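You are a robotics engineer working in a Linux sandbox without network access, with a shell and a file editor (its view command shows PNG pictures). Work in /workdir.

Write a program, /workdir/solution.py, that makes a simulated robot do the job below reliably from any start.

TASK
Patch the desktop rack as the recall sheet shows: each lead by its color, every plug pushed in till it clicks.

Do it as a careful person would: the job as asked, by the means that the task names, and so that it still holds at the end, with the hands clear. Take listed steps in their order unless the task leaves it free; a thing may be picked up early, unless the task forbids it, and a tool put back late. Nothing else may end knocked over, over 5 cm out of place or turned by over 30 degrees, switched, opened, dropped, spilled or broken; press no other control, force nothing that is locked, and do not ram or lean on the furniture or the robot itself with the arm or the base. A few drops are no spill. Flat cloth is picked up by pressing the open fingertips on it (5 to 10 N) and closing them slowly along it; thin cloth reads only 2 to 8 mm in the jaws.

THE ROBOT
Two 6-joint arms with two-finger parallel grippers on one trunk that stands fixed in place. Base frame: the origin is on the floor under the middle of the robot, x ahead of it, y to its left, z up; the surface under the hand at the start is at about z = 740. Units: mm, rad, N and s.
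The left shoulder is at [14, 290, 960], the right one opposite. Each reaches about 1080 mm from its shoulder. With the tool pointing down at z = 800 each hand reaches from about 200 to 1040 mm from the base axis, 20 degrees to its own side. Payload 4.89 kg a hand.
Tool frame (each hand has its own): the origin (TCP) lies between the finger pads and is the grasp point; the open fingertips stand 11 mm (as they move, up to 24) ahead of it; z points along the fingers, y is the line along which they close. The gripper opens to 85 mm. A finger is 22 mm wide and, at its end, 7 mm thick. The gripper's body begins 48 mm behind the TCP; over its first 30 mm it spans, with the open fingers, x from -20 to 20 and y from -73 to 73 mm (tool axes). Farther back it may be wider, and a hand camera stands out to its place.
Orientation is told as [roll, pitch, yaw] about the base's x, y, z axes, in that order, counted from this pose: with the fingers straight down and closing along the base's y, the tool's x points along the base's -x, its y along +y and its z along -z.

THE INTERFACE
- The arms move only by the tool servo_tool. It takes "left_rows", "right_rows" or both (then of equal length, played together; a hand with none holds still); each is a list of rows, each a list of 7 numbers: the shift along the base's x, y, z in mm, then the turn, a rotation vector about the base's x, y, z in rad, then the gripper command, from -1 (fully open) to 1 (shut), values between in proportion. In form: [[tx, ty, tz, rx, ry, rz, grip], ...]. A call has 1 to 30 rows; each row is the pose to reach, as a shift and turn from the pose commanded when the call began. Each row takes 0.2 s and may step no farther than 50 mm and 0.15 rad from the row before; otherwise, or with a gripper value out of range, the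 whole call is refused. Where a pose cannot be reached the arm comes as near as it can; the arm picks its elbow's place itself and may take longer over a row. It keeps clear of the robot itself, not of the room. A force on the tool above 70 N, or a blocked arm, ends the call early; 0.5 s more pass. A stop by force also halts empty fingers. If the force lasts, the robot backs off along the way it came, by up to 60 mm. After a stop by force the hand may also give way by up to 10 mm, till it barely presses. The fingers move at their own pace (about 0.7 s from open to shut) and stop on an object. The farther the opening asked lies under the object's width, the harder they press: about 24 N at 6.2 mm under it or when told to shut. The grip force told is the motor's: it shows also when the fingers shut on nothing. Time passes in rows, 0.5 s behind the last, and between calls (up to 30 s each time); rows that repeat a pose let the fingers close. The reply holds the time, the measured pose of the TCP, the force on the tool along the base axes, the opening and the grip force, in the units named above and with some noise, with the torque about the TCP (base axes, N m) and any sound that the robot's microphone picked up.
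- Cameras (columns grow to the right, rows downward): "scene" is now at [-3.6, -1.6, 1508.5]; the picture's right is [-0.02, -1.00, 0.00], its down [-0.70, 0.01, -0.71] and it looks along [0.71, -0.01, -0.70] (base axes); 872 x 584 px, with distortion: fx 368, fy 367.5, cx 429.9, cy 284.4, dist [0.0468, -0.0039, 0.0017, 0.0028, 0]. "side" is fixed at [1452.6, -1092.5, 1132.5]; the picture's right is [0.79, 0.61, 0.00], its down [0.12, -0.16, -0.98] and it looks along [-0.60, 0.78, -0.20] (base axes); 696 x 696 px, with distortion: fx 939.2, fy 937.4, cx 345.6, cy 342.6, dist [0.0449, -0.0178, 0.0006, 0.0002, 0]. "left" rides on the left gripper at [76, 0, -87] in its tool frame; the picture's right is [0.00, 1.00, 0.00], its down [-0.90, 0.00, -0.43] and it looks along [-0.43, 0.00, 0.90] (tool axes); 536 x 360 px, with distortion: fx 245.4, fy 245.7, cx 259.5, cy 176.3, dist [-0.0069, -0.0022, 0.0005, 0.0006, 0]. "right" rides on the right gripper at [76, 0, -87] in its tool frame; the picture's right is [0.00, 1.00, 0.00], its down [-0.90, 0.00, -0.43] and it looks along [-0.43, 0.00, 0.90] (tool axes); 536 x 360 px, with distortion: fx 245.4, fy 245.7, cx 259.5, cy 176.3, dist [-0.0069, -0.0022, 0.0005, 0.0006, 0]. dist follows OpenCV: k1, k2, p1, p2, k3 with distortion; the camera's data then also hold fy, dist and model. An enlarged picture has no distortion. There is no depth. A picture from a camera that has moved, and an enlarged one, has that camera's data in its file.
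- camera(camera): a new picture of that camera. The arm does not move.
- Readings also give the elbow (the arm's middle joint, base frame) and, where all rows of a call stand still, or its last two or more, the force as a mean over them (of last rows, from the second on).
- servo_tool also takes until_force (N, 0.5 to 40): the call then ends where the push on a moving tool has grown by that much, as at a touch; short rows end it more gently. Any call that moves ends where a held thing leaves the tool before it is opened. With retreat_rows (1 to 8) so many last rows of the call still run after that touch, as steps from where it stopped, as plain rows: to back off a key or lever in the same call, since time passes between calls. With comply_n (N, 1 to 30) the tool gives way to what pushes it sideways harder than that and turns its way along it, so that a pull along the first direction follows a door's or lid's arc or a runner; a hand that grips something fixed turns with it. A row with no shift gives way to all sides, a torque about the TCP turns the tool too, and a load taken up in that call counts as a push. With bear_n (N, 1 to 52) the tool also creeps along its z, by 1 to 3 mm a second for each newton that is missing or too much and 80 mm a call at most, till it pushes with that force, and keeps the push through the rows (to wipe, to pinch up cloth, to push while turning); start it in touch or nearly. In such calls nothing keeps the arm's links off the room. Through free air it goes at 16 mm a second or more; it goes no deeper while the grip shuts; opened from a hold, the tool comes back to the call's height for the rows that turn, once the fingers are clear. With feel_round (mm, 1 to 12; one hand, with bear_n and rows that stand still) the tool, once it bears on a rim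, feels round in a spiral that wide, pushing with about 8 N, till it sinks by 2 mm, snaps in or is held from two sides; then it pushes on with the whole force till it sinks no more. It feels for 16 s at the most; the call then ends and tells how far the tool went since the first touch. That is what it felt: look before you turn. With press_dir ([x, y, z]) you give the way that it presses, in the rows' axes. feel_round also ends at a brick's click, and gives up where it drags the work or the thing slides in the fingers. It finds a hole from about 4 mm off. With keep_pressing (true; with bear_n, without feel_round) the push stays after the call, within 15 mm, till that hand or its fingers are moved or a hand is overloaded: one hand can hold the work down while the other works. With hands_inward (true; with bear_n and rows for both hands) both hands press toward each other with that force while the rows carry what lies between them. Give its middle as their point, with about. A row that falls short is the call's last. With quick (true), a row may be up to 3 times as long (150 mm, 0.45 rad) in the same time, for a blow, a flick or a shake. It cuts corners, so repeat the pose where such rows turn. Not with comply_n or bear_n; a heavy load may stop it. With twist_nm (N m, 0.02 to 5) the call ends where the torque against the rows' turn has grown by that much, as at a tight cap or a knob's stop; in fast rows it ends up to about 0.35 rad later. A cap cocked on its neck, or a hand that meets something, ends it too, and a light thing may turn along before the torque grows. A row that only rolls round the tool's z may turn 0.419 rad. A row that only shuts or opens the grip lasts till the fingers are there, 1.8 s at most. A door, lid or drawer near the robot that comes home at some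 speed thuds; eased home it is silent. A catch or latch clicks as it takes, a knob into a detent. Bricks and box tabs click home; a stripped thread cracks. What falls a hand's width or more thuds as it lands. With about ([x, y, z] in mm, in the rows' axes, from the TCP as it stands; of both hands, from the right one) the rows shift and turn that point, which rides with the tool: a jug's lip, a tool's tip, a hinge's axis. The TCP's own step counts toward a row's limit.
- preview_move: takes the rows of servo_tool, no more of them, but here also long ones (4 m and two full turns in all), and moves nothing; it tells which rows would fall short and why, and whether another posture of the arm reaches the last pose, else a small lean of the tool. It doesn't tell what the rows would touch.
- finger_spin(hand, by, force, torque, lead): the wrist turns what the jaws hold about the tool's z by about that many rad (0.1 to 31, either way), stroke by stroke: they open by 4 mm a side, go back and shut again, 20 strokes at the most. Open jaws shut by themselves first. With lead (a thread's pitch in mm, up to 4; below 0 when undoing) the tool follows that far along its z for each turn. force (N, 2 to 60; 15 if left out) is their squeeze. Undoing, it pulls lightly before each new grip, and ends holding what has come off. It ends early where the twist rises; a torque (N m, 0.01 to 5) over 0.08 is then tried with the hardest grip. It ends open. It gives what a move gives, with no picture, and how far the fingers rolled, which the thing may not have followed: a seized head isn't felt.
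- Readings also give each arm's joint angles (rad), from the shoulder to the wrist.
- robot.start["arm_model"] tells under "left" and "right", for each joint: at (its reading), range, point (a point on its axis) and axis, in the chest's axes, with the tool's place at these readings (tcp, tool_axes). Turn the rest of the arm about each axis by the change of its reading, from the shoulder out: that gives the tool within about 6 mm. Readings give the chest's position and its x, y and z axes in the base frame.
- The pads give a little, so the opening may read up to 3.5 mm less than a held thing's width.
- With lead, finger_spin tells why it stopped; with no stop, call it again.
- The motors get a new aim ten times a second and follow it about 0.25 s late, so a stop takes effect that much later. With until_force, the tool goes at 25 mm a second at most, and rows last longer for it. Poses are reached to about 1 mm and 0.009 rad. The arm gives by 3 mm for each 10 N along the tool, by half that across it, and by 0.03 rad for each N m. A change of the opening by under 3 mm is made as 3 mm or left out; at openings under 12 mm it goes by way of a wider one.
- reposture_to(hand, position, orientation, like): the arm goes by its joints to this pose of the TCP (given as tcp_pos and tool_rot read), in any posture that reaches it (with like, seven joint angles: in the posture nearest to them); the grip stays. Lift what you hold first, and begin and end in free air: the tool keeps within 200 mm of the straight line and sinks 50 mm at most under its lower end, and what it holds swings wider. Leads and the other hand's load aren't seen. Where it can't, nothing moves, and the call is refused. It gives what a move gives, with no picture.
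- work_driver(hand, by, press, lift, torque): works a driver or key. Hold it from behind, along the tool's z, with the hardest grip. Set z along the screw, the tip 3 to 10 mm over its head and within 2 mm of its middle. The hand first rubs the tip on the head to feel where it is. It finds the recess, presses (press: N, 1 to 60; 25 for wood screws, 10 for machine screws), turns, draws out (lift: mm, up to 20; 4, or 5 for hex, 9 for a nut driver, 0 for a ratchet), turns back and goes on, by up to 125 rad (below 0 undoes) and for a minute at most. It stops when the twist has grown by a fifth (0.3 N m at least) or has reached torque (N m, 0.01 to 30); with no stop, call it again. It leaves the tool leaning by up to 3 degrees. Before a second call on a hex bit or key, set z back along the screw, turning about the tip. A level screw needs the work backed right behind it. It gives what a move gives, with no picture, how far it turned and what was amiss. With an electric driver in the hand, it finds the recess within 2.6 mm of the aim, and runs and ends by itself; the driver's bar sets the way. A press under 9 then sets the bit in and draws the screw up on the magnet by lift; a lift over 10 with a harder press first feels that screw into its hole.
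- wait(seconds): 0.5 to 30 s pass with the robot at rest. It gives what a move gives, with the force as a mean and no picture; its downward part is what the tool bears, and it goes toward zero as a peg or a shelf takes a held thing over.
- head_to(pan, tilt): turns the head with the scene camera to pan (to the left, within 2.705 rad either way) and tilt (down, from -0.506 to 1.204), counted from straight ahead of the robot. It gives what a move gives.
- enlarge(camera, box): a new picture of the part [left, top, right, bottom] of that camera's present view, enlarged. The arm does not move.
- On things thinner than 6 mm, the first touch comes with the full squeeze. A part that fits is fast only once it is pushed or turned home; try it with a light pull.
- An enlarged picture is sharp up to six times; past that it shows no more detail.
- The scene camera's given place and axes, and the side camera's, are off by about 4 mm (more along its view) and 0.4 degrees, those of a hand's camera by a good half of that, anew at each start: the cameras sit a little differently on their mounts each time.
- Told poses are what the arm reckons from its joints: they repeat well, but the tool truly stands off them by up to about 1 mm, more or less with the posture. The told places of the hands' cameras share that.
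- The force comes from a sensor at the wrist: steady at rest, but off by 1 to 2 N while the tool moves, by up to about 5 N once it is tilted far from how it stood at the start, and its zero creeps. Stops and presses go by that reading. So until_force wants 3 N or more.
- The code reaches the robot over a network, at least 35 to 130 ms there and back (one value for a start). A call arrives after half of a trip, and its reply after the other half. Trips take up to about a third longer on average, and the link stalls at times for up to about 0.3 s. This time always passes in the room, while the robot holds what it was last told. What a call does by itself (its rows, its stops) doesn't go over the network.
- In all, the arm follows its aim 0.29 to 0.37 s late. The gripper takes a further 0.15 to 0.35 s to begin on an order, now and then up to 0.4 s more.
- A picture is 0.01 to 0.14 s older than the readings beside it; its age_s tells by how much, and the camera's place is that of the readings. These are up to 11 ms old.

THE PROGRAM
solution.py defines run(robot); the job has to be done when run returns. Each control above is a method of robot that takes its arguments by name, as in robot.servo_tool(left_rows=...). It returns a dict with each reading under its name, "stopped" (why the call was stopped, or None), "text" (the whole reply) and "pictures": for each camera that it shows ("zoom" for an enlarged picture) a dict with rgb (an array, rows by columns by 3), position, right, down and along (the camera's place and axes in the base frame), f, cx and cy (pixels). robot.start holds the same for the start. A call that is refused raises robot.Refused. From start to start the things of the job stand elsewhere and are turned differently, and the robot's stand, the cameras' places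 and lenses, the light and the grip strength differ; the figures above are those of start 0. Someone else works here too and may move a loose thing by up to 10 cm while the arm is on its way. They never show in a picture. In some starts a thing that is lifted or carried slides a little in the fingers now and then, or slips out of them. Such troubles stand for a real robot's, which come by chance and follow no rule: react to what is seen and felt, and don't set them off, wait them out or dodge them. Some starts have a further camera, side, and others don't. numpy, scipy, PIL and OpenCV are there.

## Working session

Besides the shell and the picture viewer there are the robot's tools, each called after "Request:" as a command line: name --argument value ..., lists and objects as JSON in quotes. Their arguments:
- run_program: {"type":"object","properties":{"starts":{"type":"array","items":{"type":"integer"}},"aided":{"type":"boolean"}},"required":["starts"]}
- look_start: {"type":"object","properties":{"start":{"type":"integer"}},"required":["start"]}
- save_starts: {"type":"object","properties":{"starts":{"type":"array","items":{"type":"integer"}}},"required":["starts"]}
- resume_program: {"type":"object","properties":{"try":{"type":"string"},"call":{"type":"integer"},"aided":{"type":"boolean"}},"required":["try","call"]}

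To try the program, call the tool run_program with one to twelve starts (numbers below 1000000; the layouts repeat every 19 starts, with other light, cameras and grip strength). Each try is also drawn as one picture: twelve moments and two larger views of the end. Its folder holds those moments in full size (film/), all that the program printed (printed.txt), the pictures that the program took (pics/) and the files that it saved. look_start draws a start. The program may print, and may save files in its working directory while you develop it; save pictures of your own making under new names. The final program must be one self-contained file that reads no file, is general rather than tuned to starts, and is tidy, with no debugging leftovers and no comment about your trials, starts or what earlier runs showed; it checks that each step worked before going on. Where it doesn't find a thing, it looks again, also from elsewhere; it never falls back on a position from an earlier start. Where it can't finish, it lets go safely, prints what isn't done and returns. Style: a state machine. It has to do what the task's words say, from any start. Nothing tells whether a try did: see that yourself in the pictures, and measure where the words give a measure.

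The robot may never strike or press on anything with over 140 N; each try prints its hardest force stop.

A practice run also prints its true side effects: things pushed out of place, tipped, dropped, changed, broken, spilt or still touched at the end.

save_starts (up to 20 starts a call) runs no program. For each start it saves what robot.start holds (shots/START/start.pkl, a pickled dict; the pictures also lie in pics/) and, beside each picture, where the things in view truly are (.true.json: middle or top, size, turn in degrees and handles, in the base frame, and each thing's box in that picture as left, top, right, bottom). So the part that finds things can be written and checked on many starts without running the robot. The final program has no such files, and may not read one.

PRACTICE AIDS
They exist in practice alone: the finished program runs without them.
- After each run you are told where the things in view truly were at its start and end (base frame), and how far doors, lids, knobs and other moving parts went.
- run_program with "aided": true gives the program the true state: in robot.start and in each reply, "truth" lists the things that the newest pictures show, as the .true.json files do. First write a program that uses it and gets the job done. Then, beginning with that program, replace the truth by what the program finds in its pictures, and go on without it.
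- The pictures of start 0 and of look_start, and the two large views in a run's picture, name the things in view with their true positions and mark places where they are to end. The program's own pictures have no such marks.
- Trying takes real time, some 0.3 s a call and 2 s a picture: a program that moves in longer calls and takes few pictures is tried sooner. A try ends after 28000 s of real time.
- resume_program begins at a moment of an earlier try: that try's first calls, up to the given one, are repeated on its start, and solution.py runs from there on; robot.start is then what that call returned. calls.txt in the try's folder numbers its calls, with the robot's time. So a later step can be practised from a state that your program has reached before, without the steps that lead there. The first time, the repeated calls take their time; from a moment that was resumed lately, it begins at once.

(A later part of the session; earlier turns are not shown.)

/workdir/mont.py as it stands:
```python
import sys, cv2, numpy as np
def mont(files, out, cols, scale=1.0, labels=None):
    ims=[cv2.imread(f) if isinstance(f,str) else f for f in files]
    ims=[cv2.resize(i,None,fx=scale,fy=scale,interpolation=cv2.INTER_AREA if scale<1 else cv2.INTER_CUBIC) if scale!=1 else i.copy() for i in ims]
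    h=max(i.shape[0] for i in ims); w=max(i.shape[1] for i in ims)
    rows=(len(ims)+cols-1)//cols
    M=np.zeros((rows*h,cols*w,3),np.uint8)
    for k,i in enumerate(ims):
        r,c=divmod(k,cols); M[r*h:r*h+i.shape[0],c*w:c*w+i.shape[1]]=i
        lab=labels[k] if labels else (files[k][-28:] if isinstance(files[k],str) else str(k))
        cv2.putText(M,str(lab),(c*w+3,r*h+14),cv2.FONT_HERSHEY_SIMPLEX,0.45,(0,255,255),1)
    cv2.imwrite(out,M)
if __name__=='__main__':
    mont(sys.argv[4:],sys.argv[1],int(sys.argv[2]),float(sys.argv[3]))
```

View /workdir/view/m.png

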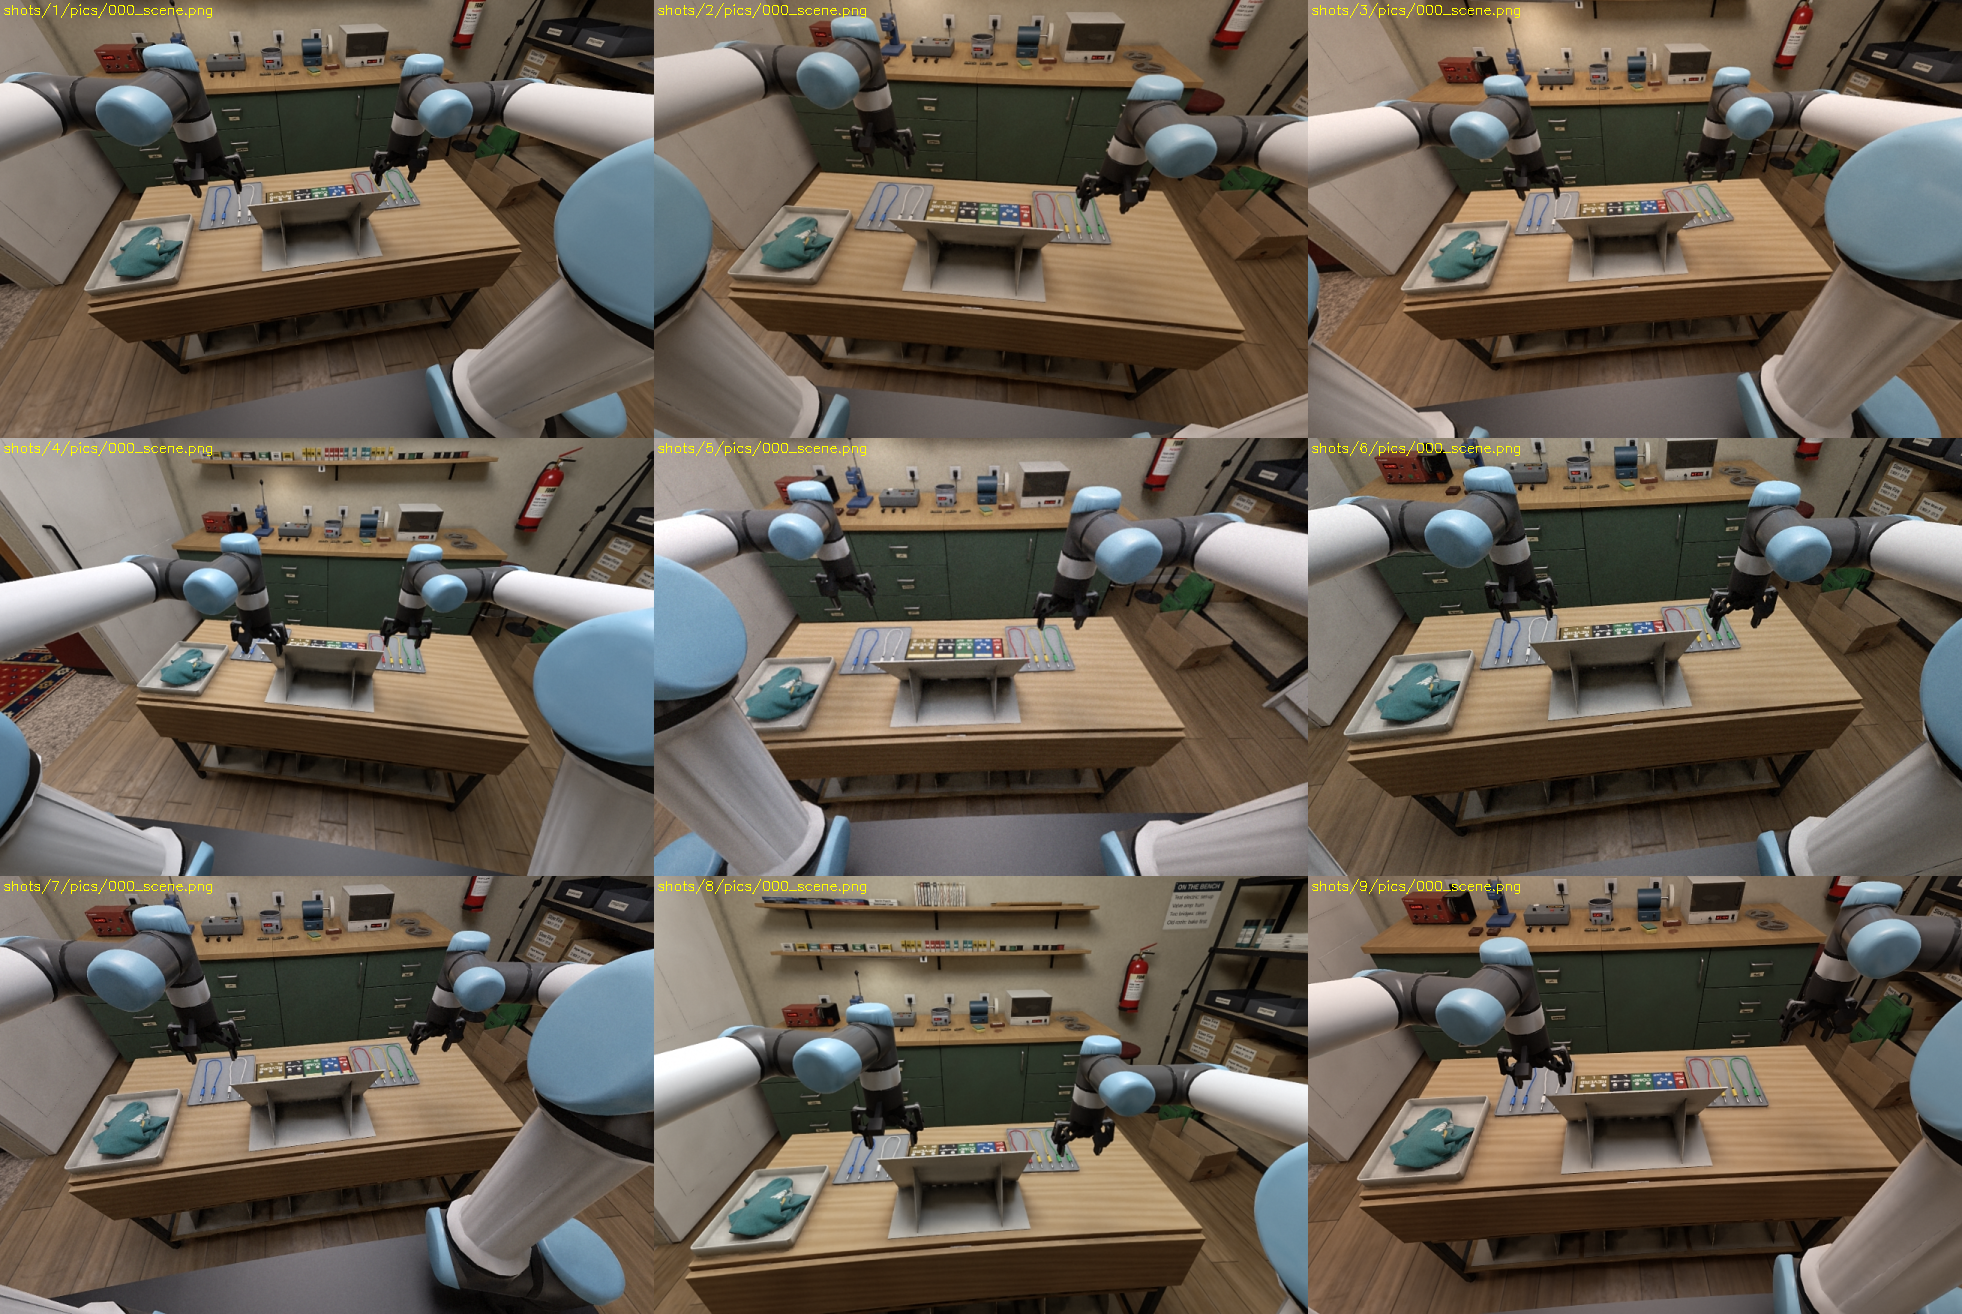

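```bash
cd /workdir; python3 - <<'E'
import cv2,numpy as np
from mont import mont
ims=[cv2.imread(f'shots/{s}/pics/000_side.png') for s in range(12)]
mont(ims,'view/m.png',4,0.7)
E
```

```text
(no output)
```

View /workdir/view/m.png

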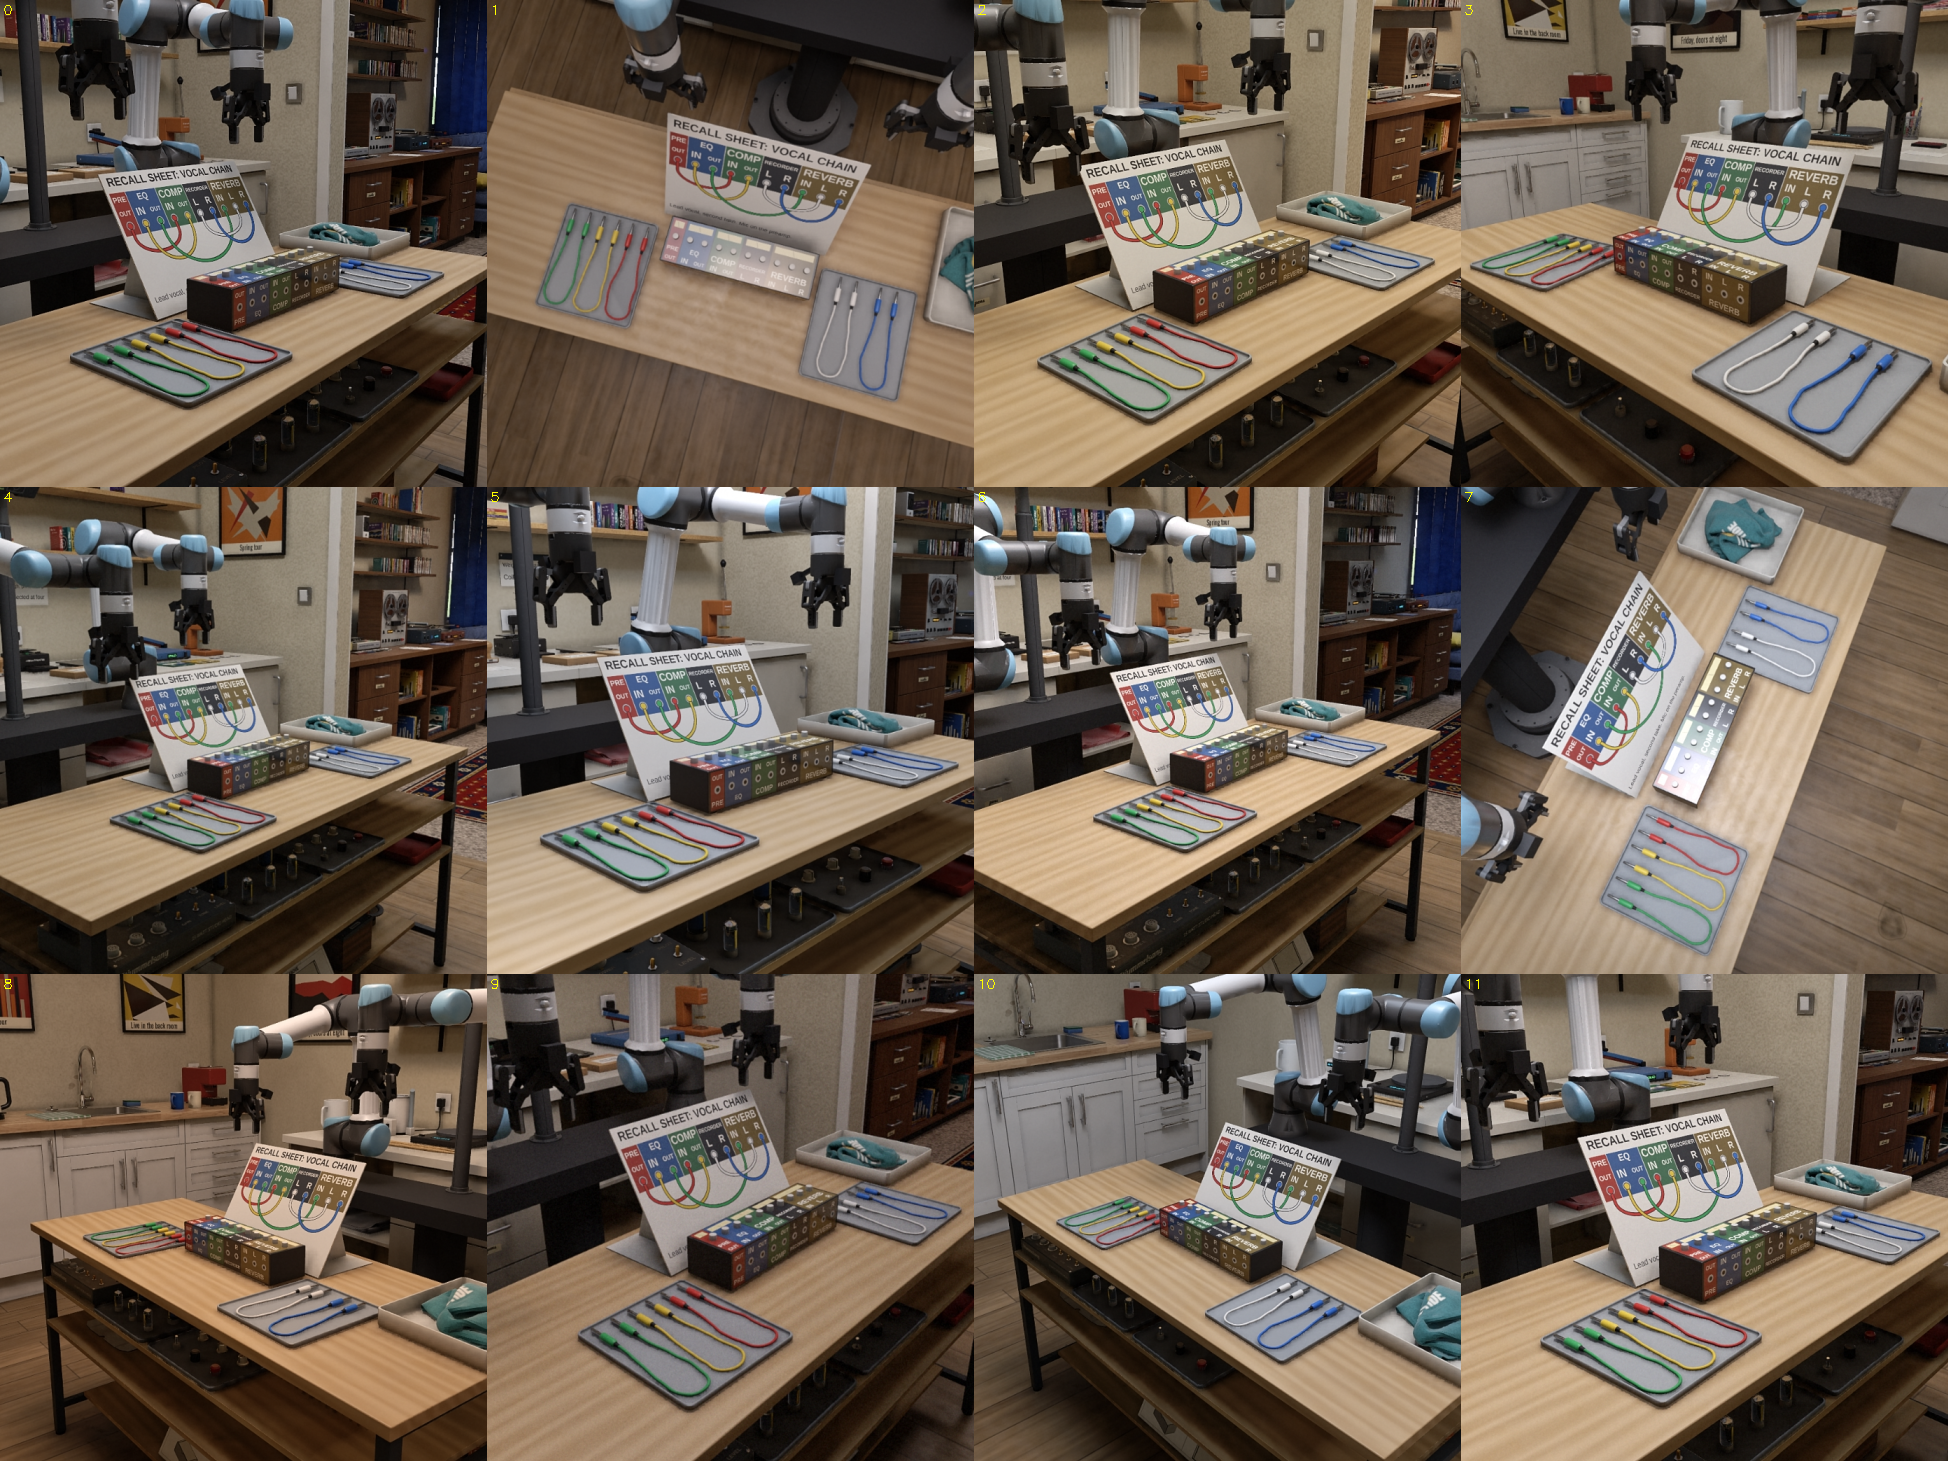

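```bash
cd /workdir; cat > solution.py <<'E'
import numpy as np, pickle, time
from scipy.spatial.transform import Rotation as Rot
R0=np.diag([-1.,1,-1])
def rot(rpy): return Rot.from_euler('xyz',rpy).as_matrix()@R0
def run(robot):
    st={'r':robot.start}
    log=[]
    def pose(h): return np.array(st['r'][h+'_tcp_pos']), rot(st['r'][h+'_tool_rot'])
    def move(h,p,rv=(0,0,0),g=-1):
        p0,Ra=pose(h); d=np.array(p)-p0; rv=np.array(rv,float)
        n=int(max(1,np.ceil(np.linalg.norm(d)/40),np.ceil(np.linalg.norm(rv)/0.14)))
        rows=[list(d*k/n)+list(rv*k/n)+[g] for k in range(1,n+1)]
        t=time.time()
        r=robot.servo_tool(**{h+'_rows':rows}); st['r']=r
        print(r['text'],list(r.get('pictures',{})),time.time()-t)
    def pic(h):
        r=robot.camera(camera=h); log.append(r); print('pic',r['text'][:200]); return r
    def zoom(h,box):
        r=robot.enlarge(camera=h,box=box); log.append(r); print('zoom',r['text'][:300],{k:(v if k!='rgb' else v.shape) for k,v in r['pictures']['zoom'].items()}); return r
    move('left',[550,400,1100])
    move('right',[720,-320,1100])
    move('right',[720,-50,960])
    pic('right')
    move('right',[760,-50,1000],[0,0,-2.2])
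    move('right',[760,-50,1000],[0,0,-0.9416])
    pic('right')
    move('right',[800,-50,880])
    pic('right')
    move('right',[830,-50,820])
    pic('right')
    zoom('right',[130,90,400,270])
    zoom('right',[200,180,290,240])
    move('left',[700,275,900])
    pic('left')
    move('left',[700,225,820])
    pic('left')
    zoom('left',[180,100,360,220])
    pickle.dump(log,open('log.pkl','wb'))
E
```

```text
(no output)
```

Request:
run_program --starts '[0]'

```text
start 0: the program ran to its end; ended at 21 s after 18 calls; force stops 0; side effects: none; picture: runs/002_start0/film.png
truly, at the start (base frame, mm): red lead middle [823.0, -293.0, 748.0]; red plug middle [697.0, -307.0, 751.0], turned 87.0 degrees; red plug middle [699.0, -267.0, 751.0], turned 87.0 degrees; yellow lead middle [819.0, -370.0, 748.0]; yellow plug middle [693.0, -383.0, 751.0], turned 87.0 degrees; yellow plug middle [695.0, -343.0, 751.0], turned 87.0 degrees; green lead middle [815.0, -445.0, 748.0]; green plug middle [690.0, -459.0, 751.0], turned 87.0 degrees; green plug middle [692.0, -419.0, 751.0], turned 87.0 degrees; white lead middle [824.0, 225.0, 748.0]; white plug middle [699.0, 205.0, 751.0], turned 90.0 degrees; white plug middle [699.0, 245.0, 751.0], turned 90.0 degrees; blue lead middle [824.0, 325.0, 748.0]; blue plug middle [699.0, 305.0, 751.0], turned 90.0 degrees; blue plug middle [699.0, 345.0, 751.0], turned 90.0 degrees; recall sheet middle [525.0, -50.0, 873.0], turned 90.0 degrees
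truly, at the end (base frame, mm): red lead middle [823.0, -293.0, 748.0]; red plug middle [697.0, -307.0, 751.0], turned 87.0 degrees; red plug middle [699.0, -267.0, 751.0], turned 87.0 degrees; yellow lead middle [819.0, -370.0, 748.0]; yellow plug middle [693.0, -383.0, 751.0], turned 87.0 degrees; yellow plug middle [695.0, -343.0, 751.0], turned 87.0 degrees; green lead middle [815.0, -445.0, 748.0]; green plug middle [690.0, -459.0, 751.0], turned 87.0 degrees; green plug middle [692.0, -419.0, 751.0], turned 87.0 degrees; white lead middle [824.0, 225.0, 748.0]; white plug middle [699.0, 205.0, 751.0], turned 90.0 degrees; white plug middle [699.0, 245.0, 751.0], turned 90.0 degrees; blue lead middle [824.0, 325.0, 748.0]; blue plug middle [699.0, 305.0, 751.0], turned 90.0 degrees; blue plug middle [699.0, 345.0, 751.0], turned 90.0 degrees; desktop rack middle [720.0, -44.0, 786.0], turned 88.0 degrees
 -21.3, 907. ]), 'right': array([ 0.3895, -0.9211, -0.0019]), 'down': array([-0.8309, -0.3521,  0.4309]), 'along': array([-0.3975, -0.1662, -0.9024]), 'f': 485.3, 'cx': 257.1, 'cy': 171.4, 'age_s': 0.034, 'rgb': (357, 536, 3)}
zoom 5.95 times; it has an f, cx and cy of its own {'position': array([899.9, -21.3, 907.1]), 'right': array([ 0.3894, -0.9211, -0.0018]), 'down': array([-0.831 , -0.3522,  0.4306]), 'along': array([-0.3972, -0.1662, -0.9025]), 'f': 1459.2, 'cx': 354.4, 'cy': -21.9, 'age_s': 0.044, 'rgb': (357, 536, 3)}
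time: 19.1
left_tcp_pos: [700.1, 275.6, 900.4]
left_tool_rot: [0.0, 0.004, -0.002]
left_contact_force: [1.0, 0.1, 0.1]
left_ft_torque: [-0.02, 0.13, 0.0]
left_width: 85.1
left_grasp_force: 0.0
left_joint angles: [0.016, 0.492, 0.0, 1.588, 2.077, 1.571, 0.014]
left_elbow: [260.9, 409.9, 1334.9]
right_tcp_pos: [830.1, -50.2, 819.9]
right_tool_rot: [-0.002, 0.0, -2.742]
right_contact_force: [1.0, -0.5, 1.4]
right_ft_torque: [0.07, 0.16, 0.01]
right_width: 85.1
right_grasp_force: 0.1
right_joint angles: [0.29, 1.045, 0.0, 0.813, 1.859, 1.569, 3.033]
right_elbow: [410.0, -307.9, 1173.1]
left joints allow a turn about the tool's z of: [2.967, -2.967]
chest position: [0.1, 0.0, 960.1]
chest axes: [[1.0, -0.0001, -0.0001], [0.0001, 1.0, 0.0], [0.0001, 0.0, 1.0]]
head pan, tilt: [-0.019, 0.782] [] 0.5739874839782715
pic taken
time: 20.7
left_tcp_pos: [700.2, 225.0, 820.2]
left_tool_rot: [0.0, 0.002, -0.002]
left_contact_force: [0.8, -0.2, 0.2]
left_ft_torque: [0.04, 0.11, 0.0]
left_width: 85.1
left_grasp_force: 0.0
left_joint angles: [0.094, 0.623, 0.0, 1.614, 2.238, 1.571, 0.093]
left_elbow: [306.0, 389.9, 1304.8]
right_tcp_pos: [830.0, -50.5, 820.0]
right_tool_rot: [-0.002, 0.0, -2.744]
right_contact_force: [0.3, -0.4, 0.9]
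right_ft_torque: [0.06, 0.05, 0.01]
right_width: 85.1
right_grasp_force: 0.1
right_joint angles: [0.29, 1.045, 0.0, 0.813, 1.859, 1.569, 3.032]
right_elbow: [410.0, -307.9, 1173.1]
left joints allow a turn about the tool's z of: [3.142, -2.967]
chest position: [0.0, 0.1, 960.1]
chest axes: [[1.0, -0.0001, 0.0], [0.0001, 1.0, 0.0], [0.0, 0.0, 1.0]]
head pan, tilt: [-0.019, 0.782] [] 0.37690281867980957
pic taken
zoom 2.97 times; it has an f, cx and cy of its own {'position': array([624.3, 223.9, 906.3]), 'right': array([ 1.2e-03,  1.0e+00, -6.0e-04]), 'down': array([ 9.031e-01, -8.000e-04,  4.293e-01]), 'along': array([ 0.4293, -0.0011, -0.9031]), 'f': 729.2, 'cx': 236.8, 'cy': 227.2, 'age_s': 0.034, 'rgb': (357, 536, 3)}
```

```bash
cd /workdir; ls runs/002_start0 runs/002_start0/pics; cat runs/002_start0/calls.txt; python3 mont.py view/m.png 3 1.2 runs/002_start0/pics/*.png
```

```text
runs/002_start0:
calls.txt
film
film.png
log.pkl
pics
printed.txt
solution.py

runs/002_start0/pics:
000_left.json
000_left.png
000_right.json
000_right.png
000_scene.json
000_scene.png
000_side.json
000_side.png
005_right.json
005_right.png
009_right.json
009_right.png
011_right.json
011_right.png
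013_right.json
013_right.png
014_zoom.json
014_zoom.png
015_zoom.json
015_zoom.png
018_left.json
018_left.png
020_left.json
020_left.png
021_zoom.json
021_zoom.png
1 2.5 s servo_tool
2 4.3 s servo_tool
3 6.7 s servo_tool
4 6.9 s camera
5 11.0 s servo_tool
6 12.9 s servo_tool
7 13.0 s camera
8 14.7 s servo_tool
9 14.8 s camera
10 16.1 s servo_tool
11 16.2 s camera
12 16.4 s enlarge
13 16.6 s enlarge
14 19.1 s servo_tool
15 19.2 s camera
16 20.7 s servo_tool
17 20.8 s camera
18 21.0 s enlarge
```

View /workdir/view/m.png

```text
read_image /workdir/view/m.png failed: ret.returncode=1, ret.stderr=b'convert: the picture is 3138x4175 pixels; each side may be at most 4096\n'
```

```bash
cd /workdir; python3 mont.py view/m.png 3 1.15 runs/002_start0/pics/0{05,09,11,13,14,15,18,20,21}*.png
```

```text
(no output)
```

View /workdir/view/m.png

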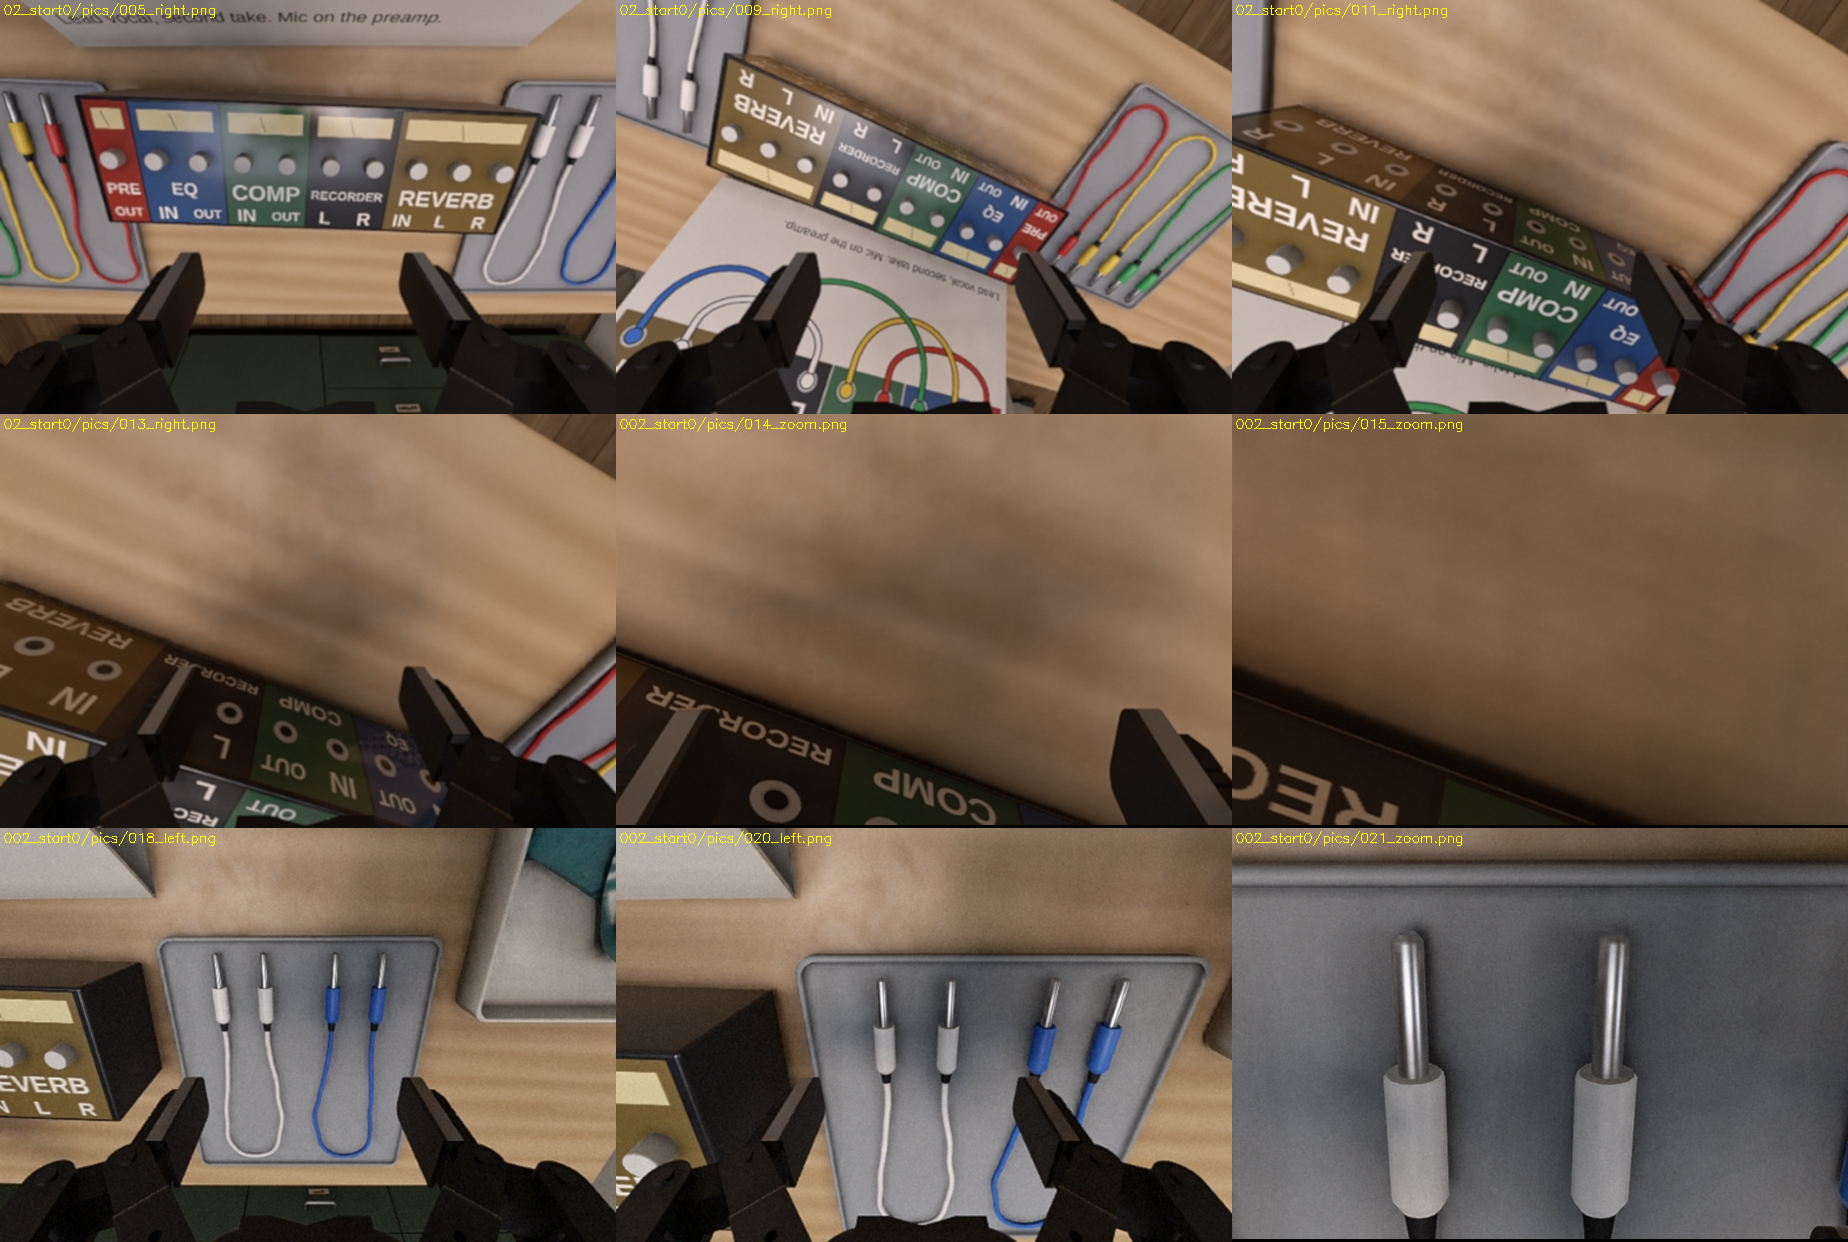

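```bash
cd /workdir; cat > solution.py <<'E'
import numpy as np, pickle, time
from scipy.spatial.transform import Rotation as Rot
R0=np.diag([-1.,1,-1])
def rot(rpy): return Rot.from_euler('xyz',rpy).as_matrix()@R0
def run(robot):
    st={'r':robot.start}
    log=[]
    def pose(h): return np.array(st['r'][h+'_tcp_pos']), rot(st['r'][h+'_tool_rot'])
    def move(h,p,rv=(0,0,0),g=-1):
        p0,Ra=pose(h); d=np.array(p)-p0; rv=np.array(rv,float)
        n=int(max(1,np.ceil(np.linalg.norm(d)/40),np.ceil(np.linalg.norm(rv)/0.14)))
        rows=[list(d*k/n)+list(rv*k/n)+[g] for k in range(1,n+1)]
        r=robot.servo_tool(**{h+'_rows':rows}); st['r']=r
    def pic(h):
        r=robot.camera(camera=h); r['arm']=dict(st['r']); log.append(r); return r
    T=robot.start['truth']
    T=T['things'] if isinstance(T,dict) else T
    w=min([t['centre'] for t in T if t['name']=='white plug'],key=lambda c:c[1])
    c=np.array([w[0]+20,w[1]-255])
    move('left',[500,420,1120]); move('right',[500,-420,1120])
    pic('scene')
    h,s=('left',1) if c[1]>0 else ('right',-1)
    move(h,[c[0]-20,c[1]+s*280,1100])
    move(h,[c[0]-20,c[1]+s*120,1000],[0,-0.2,0])
    r=pic(h)
    move(h,[c[0]+30,c[1]+s*30,930],[0,-0.1,0])
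    r=pic(h)
    T=r['truth']; T=T['things'] if isinstance(T,dict) else T
    print([t for t in T if 'rack' in t['name']])
    pickle.dump(log,open('log.pkl','wb'))
E
```

```text
(no output)
```

Request:
run_program --starts '[0,4,8,12]' --aided true

```text
start 0: the program ran to its end; ended at 10 s after 8 calls; force stops 0; side effects: none; picture: runs/003_start0/film.png
truly, at the start (base frame, mm): red lead middle [823.0, -293.0, 748.0]; red plug middle [697.0, -307.0, 751.0], turned 87.0 degrees; red plug middle [699.0, -267.0, 751.0], turned 87.0 degrees; yellow lead middle [819.0, -370.0, 748.0]; yellow plug middle [693.0, -383.0, 751.0], turned 87.0 degrees; yellow plug middle [695.0, -343.0, 751.0], turned 87.0 degrees; green lead middle [815.0, -445.0, 748.0]; green plug middle [690.0, -459.0, 751.0], turned 87.0 degrees; green plug middle [692.0, -419.0, 751.0], turned 87.0 degrees; white lead middle [824.0, 225.0, 748.0]; white plug middle [699.0, 205.0, 751.0], turned 90.0 degrees; white plug middle [699.0, 245.0, 751.0], turned 90.0 degrees; blue lead middle [824.0, 325.0, 748.0]; blue plug middle [699.0, 305.0, 751.0], turned 90.0 degrees; blue plug middle [699.0, 345.0, 751.0], turned 90.0 degrees; recall sheet middle [525.0, -50.0, 873.0], turned 90.0 degrees
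truly, at the end (base frame, mm): red lead middle [823.0, -293.0, 748.0]; red plug middle [697.0, -307.0, 751.0], turned 87.0 degrees; red plug middle [699.0, -267.0, 751.0], turned 87.0 degrees; yellow lead middle [819.0, -370.0, 748.0]; yellow plug middle [693.0, -383.0, 751.0], turned 87.0 degrees; yellow plug middle [695.0, -343.0, 751.0], turned 87.0 degrees; green lead middle [815.0, -445.0, 748.0]; green plug middle [690.0, -459.0, 751.0], turned 87.0 degrees; green plug middle [692.0, -419.0, 751.0], turned 87.0 degrees; white lead middle [824.0, 225.0, 748.0]; white plug middle [699.0, 205.0, 751.0], turned 90.0 degrees; white plug middle [699.0, 245.0, 751.0], turned 90.0 degrees; blue lead middle [824.0, 325.0, 748.0]; blue plug middle [699.0, 305.0, 751.0], turned 90.0 degrees; blue plug middle [699.0, 345.0, 751.0], turned 90.0 degrees; desktop rack middle [720.0, -44.0, 786.0], turned 88.0 degrees
[{'name': 'desktop rack', 'centre': [720.0, -44.0, 786.0], 'size': [360.0, 110.0, 93.0], 'yaw': 88.0, 'tilt': 0, 'foot_top_z': [740.0, 833.0]}]

start 4: the program ran to its end; ended at 12 s after 8 calls; force stops 0; side effects: none; picture: runs/003_start4/film.png
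truly, at the start (base frame, mm): red lead middle [980.0, -143.0, 748.0]; red plug middle [855.0, -163.0, 751.0], turned 90.0 degrees; red plug middle [855.0, -123.0, 751.0], turned 90.0 degrees; yellow lead middle [981.0, -219.0, 748.0]; yellow plug middle [856.0, -239.0, 751.0], turned 90.0 degrees; yellow plug middle [855.0, -199.0, 751.0], turned 90.0 degrees; green lead middle [981.0, -295.0, 748.0]; green plug middle [856.0, -315.0, 751.0], turned 90.0 degrees; green plug middle [856.0, -275.0, 751.0], turned 90.0 degrees; white lead middle [974.0, 375.0, 748.0]; white plug middle [849.0, 355.0, 751.0], turned 90.0 degrees; white plug middle [849.0, 395.0, 751.0], turned 90.0 degrees; blue lead middle [974.0, 475.0, 748.0]; blue plug middle [849.0, 455.0, 751.0], turned 90.0 degrees; blue plug middle [849.0, 495.0, 751.0], turned 90.0 degrees; recall sheet middle [675.0, 100.0, 873.0], turned 90.0 degrees
truly, at the end (base frame, mm): red lead middle [980.0, -143.0, 748.0]; red plug middle [855.0, -163.0, 751.0], turned 90.0 degrees; red plug middle [855.0, -123.0, 751.0], turned 90.0 degrees; yellow lead middle [981.0, -219.0, 748.0]; yellow plug middle [856.0, -239.0, 751.0], turned 90.0 degrees; yellow plug middle [855.0, -199.0, 751.0], turned 90.0 degrees; green lead middle [981.0, -295.0, 748.0]; green plug middle [856.0, -315.0, 751.0], turned 90.0 degrees; green plug middle [856.0, -275.0, 751.0], turned 90.0 degrees; white lead middle [974.0, 375.0, 748.0]; white plug middle [849.0, 355.0, 751.0], turned 90.0 degrees; white plug middle [849.0, 395.0, 751.0], turned 90.0 degrees; blue lead middle [974.0, 475.0, 748.0]; blue plug middle [849.0, 455.0, 751.0], turned 90.0 degrees; blue plug middle [849.0, 495.0, 751.0], turned 90.0 degrees; desktop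 rack middle [840.0, 100.0, 786.0], turned 90.0 degrees
[{'name': 'desktop rack', 'centre': [840.0, 100.0, 786.0], 'size': [360.0, 110.0, 93.0], 'yaw': 90.0, 'tilt': 0, 'foot_top_z': [740.0, 833.0]}]

start 8: the program ran to its end; ended at 10 s after 8 calls; force stops 0; side effects: none; picture: runs/003_start8/film.png
truly, at the start (base frame, mm): red lead middle [977.0, -259.0, 748.0]; red plug middle [852.0, -276.0, 751.0], turned 89.0 degrees; red plug middle [853.0, -236.0, 751.0], turned 89.0 degrees; yellow lead middle [975.0, -335.0, 748.0]; yellow plug middle [850.0, -352.0, 751.0], turned 89.0 degrees; yellow plug middle [851.0, -312.0, 751.0], turned 89.0 degrees; green lead middle [973.0, -411.0, 748.0]; green plug middle [848.0, -428.0, 751.0], turned 89.0 degrees; green plug middle [849.0, -388.0, 751.0], turned 89.0 degrees; white lead middle [974.0, 275.0, 748.0]; white plug middle [849.0, 255.0, 751.0], turned 90.0 degrees; white plug middle [849.0, 295.0, 751.0], turned 90.0 degrees; blue lead middle [974.0, 375.0, 748.0]; blue plug middle [849.0, 355.0, 751.0], turned 90.0 degrees; blue plug middle [849.0, 395.0, 751.0], turned 90.0 degrees; recall sheet middle [675.0, 0.0, 873.0], turned 90.0 degrees
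truly, at the end (base frame, mm): red lead middle [977.0, -259.0, 748.0]; red plug middle [852.0, -276.0, 751.0], turned 89.0 degrees; red plug middle [853.0, -236.0, 751.0], turned 89.0 degrees; yellow lead middle [975.0, -335.0, 748.0]; yellow plug middle [850.0, -352.0, 751.0], turned 89.0 degrees; yellow plug middle [851.0, -312.0, 751.0], turned 89.0 degrees; green lead middle [973.0, -411.0, 748.0]; green plug middle [848.0, -428.0, 751.0], turned 89.0 degrees; green plug middle [849.0, -388.0, 751.0], turned 89.0 degrees; white lead middle [974.0, 275.0, 748.0]; white plug middle [849.0, 255.0, 751.0], turned 90.0 degrees; white plug middle [849.0, 295.0, 751.0], turned 90.0 degrees; blue lead middle [974.0, 375.0, 748.0]; blue plug middle [849.0, 355.0, 751.0], turned 90.0 degrees; blue plug middle [849.0, 395.0, 751.0], turned 90.0 degrees; desktop rack middle [840.0, 0.0, 786.0], turned 90.0 degrees
[{'name': 'desktop rack', 'centre': [840.0, 0.0, 786.0], 'size': [360.0, 110.0, 93.0], 'yaw': 90.0, 'tilt': 0, 'foot_top_z': [740.0, 833.0]}]

start 12: the program ran to its end; ended at 10 s after 8 calls; force stops 0; side effects: none; picture: runs/003_start12/film.png
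truly, at the start (base frame, mm): red lead middle [974.0, -299.0, 748.0]; red plug middle [849.0, -319.0, 751.0], turned 90.0 degrees; red plug middle [849.0, -279.0, 751.0], turned 90.0 degrees; yellow lead middle [974.0, -375.0, 748.0]; yellow plug middle [849.0, -395.0, 751.0], turned 90.0 degrees; yellow plug middle [849.0, -355.0, 751.0], turned 90.0 degrees; green lead middle [974.0, -451.0, 748.0]; green plug middle [849.0, -471.0, 751.0], turned 90.0 degrees; green plug middle [849.0, -431.0, 751.0], turned 90.0 degrees; white lead middle [974.0, 223.0, 748.0]; white plug middle [849.0, 203.0, 751.0], turned 90.0 degrees; white plug middle [849.0, 243.0, 751.0], turned 90.0 degrees; blue lead middle [973.0, 323.0, 748.0]; blue plug middle [848.0, 303.0, 751.0], turned 90.0 degrees; blue plug middle [848.0, 343.0, 751.0], turned 90.0 degrees; recall sheet middle [675.0, -50.0, 873.0], turned 90.0 degrees
truly, at the end (base frame, mm): red lead middle [974.0, -299.0, 748.0]; red plug middle [849.0, -319.0, 751.0], turned 90.0 degrees; red plug middle [849.0, -279.0, 751.0], turned 90.0 degrees; yellow lead middle [974.0, -375.0, 748.0]; yellow plug middle [849.0, -395.0, 751.0], turned 90.0 degrees; yellow plug middle [849.0, -355.0, 751.0], turned 90.0 degrees; green lead middle [974.0, -451.0, 748.0]; green plug middle [849.0, -471.0, 751.0], turned 90.0 degrees; green plug middle [849.0, -431.0, 751.0], turned 90.0 degrees; white lead middle [974.0, 223.0, 748.0]; white plug middle [849.0, 203.0, 751.0], turned 90.0 degrees; white plug middle [849.0, 243.0, 751.0], turned 90.0 degrees; blue lead middle [973.0, 323.0, 748.0]; blue plug middle [848.0, 303.0, 751.0], turned 90.0 degrees; blue plug middle [848.0, 343.0, 751.0], turned 90.0 degrees; desktop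 rack middle [840.0, -50.0, 786.0], turned 90.0 degrees
[{'name': 'desktop rack', 'centre': [840.0, -50.0, 786.0], 'size': [360.0, 110.0, 93.0], 'yaw': 90.0, 'tilt': 0, 'foot_top_z': [740.0, 833.0]}]
```

```bash
cd /workdir; cat > dev.py <<'E'
import numpy as np, cv2, pickle, json
def proj(pic,P):
    P=np.asarray(P,float); d=P-np.asarray(pic['position'])
    z=d@np.asarray(pic['along']); x=d@np.asarray(pic['right'])/z; y=d@np.asarray(pic['down'])/z
    if 'dist' in pic:
        k1,k2,p1,p2,k3=pic['dist']; r2=x*x+y*y; g=1+r2*(k1+r2*(k2+r2*k3))
        x,y=x*g+2*p1*x*y+p2*(r2+2*x*x), y*g+p1*(r2+2*y*y)+2*p2*x*y
    u=np.stack([pic['f']*x+pic['cx'],pic.get('fy',pic['f'])*y+pic['cy']],-1)
    u[z<=0]=-1e4
    return u
def rect(pic,o,a,b,ar,br,s):
    A,B=np.meshgrid(np.arange(*ar,1/s),np.arange(*br,1/s))
    P=np.array(o,float)+A[...,None]*np.array(a)+B[...,None]*np.array(b)
    u=proj(pic,P).astype(np.float32)
    return cv2.remap(np.ascontiguousarray(pic['rgb'][...,::-1]),u[...,0],u[...,1],cv2.INTER_CUBIC)
def grid(im,ar,br,s,step=20):
    im=im.copy()
    for a in np.arange(np.ceil(ar[0]/step)*step,ar[1],step):
        x=int((a-ar[0])*s); cv2.line(im,(x,0),(x,8),(0,255,255),1); cv2.putText(im,str(int(a)),(x-10,20),0,0.35,(0,255,255),1)
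    for b in np.arange(np.ceil(br[0]/step)*step,br[1],step):
        y=int((b-br[0])*s); cv2.line(im,(0,y),(8,y),(0,255,255),1); cv2.putText(im,str(int(b)),(10,y+4),0,0.35,(0,255,255),1)
    return im
def loadpic(base):
    p=json.load(open(base+'.json')); p['rgb']=cv2.imread(base+'.png')[...,::-1].copy()
    for k in ('position','right','down','along'): p[k]=np.array(p[k])
    return p
E
python3 - <<'E'
from dev import *
from mont import mont
out=[]
L=pickle.load(open('runs/003_start8/log.pkl','rb'))
for r in L[1:]:
    p=r['pictures']['right']
    out.append(grid(rect(p,[840,0,820],[0,1,0],[1,0,0],(-200,200),(-70,70),4),(-200,200),(-70,70),4))
t=np.radians(-2); a=[-np.sin(t),np.cos(t),0]; n=np.array([np.cos(t),np.sin(t),0])
for k in ('011','013'):
    p=loadpic(f'runs/002_start0/pics/{k}_right')
    out.append(grid(rect(p,np.array([720,-44,740])+55*n,a,[0,0,-1],(-200,200),(-100,20),4),(-200,200),(-100,20),4))
cv2.imwrite('view/m.png',np.vstack(out))
E
```

```text
(no output)
```

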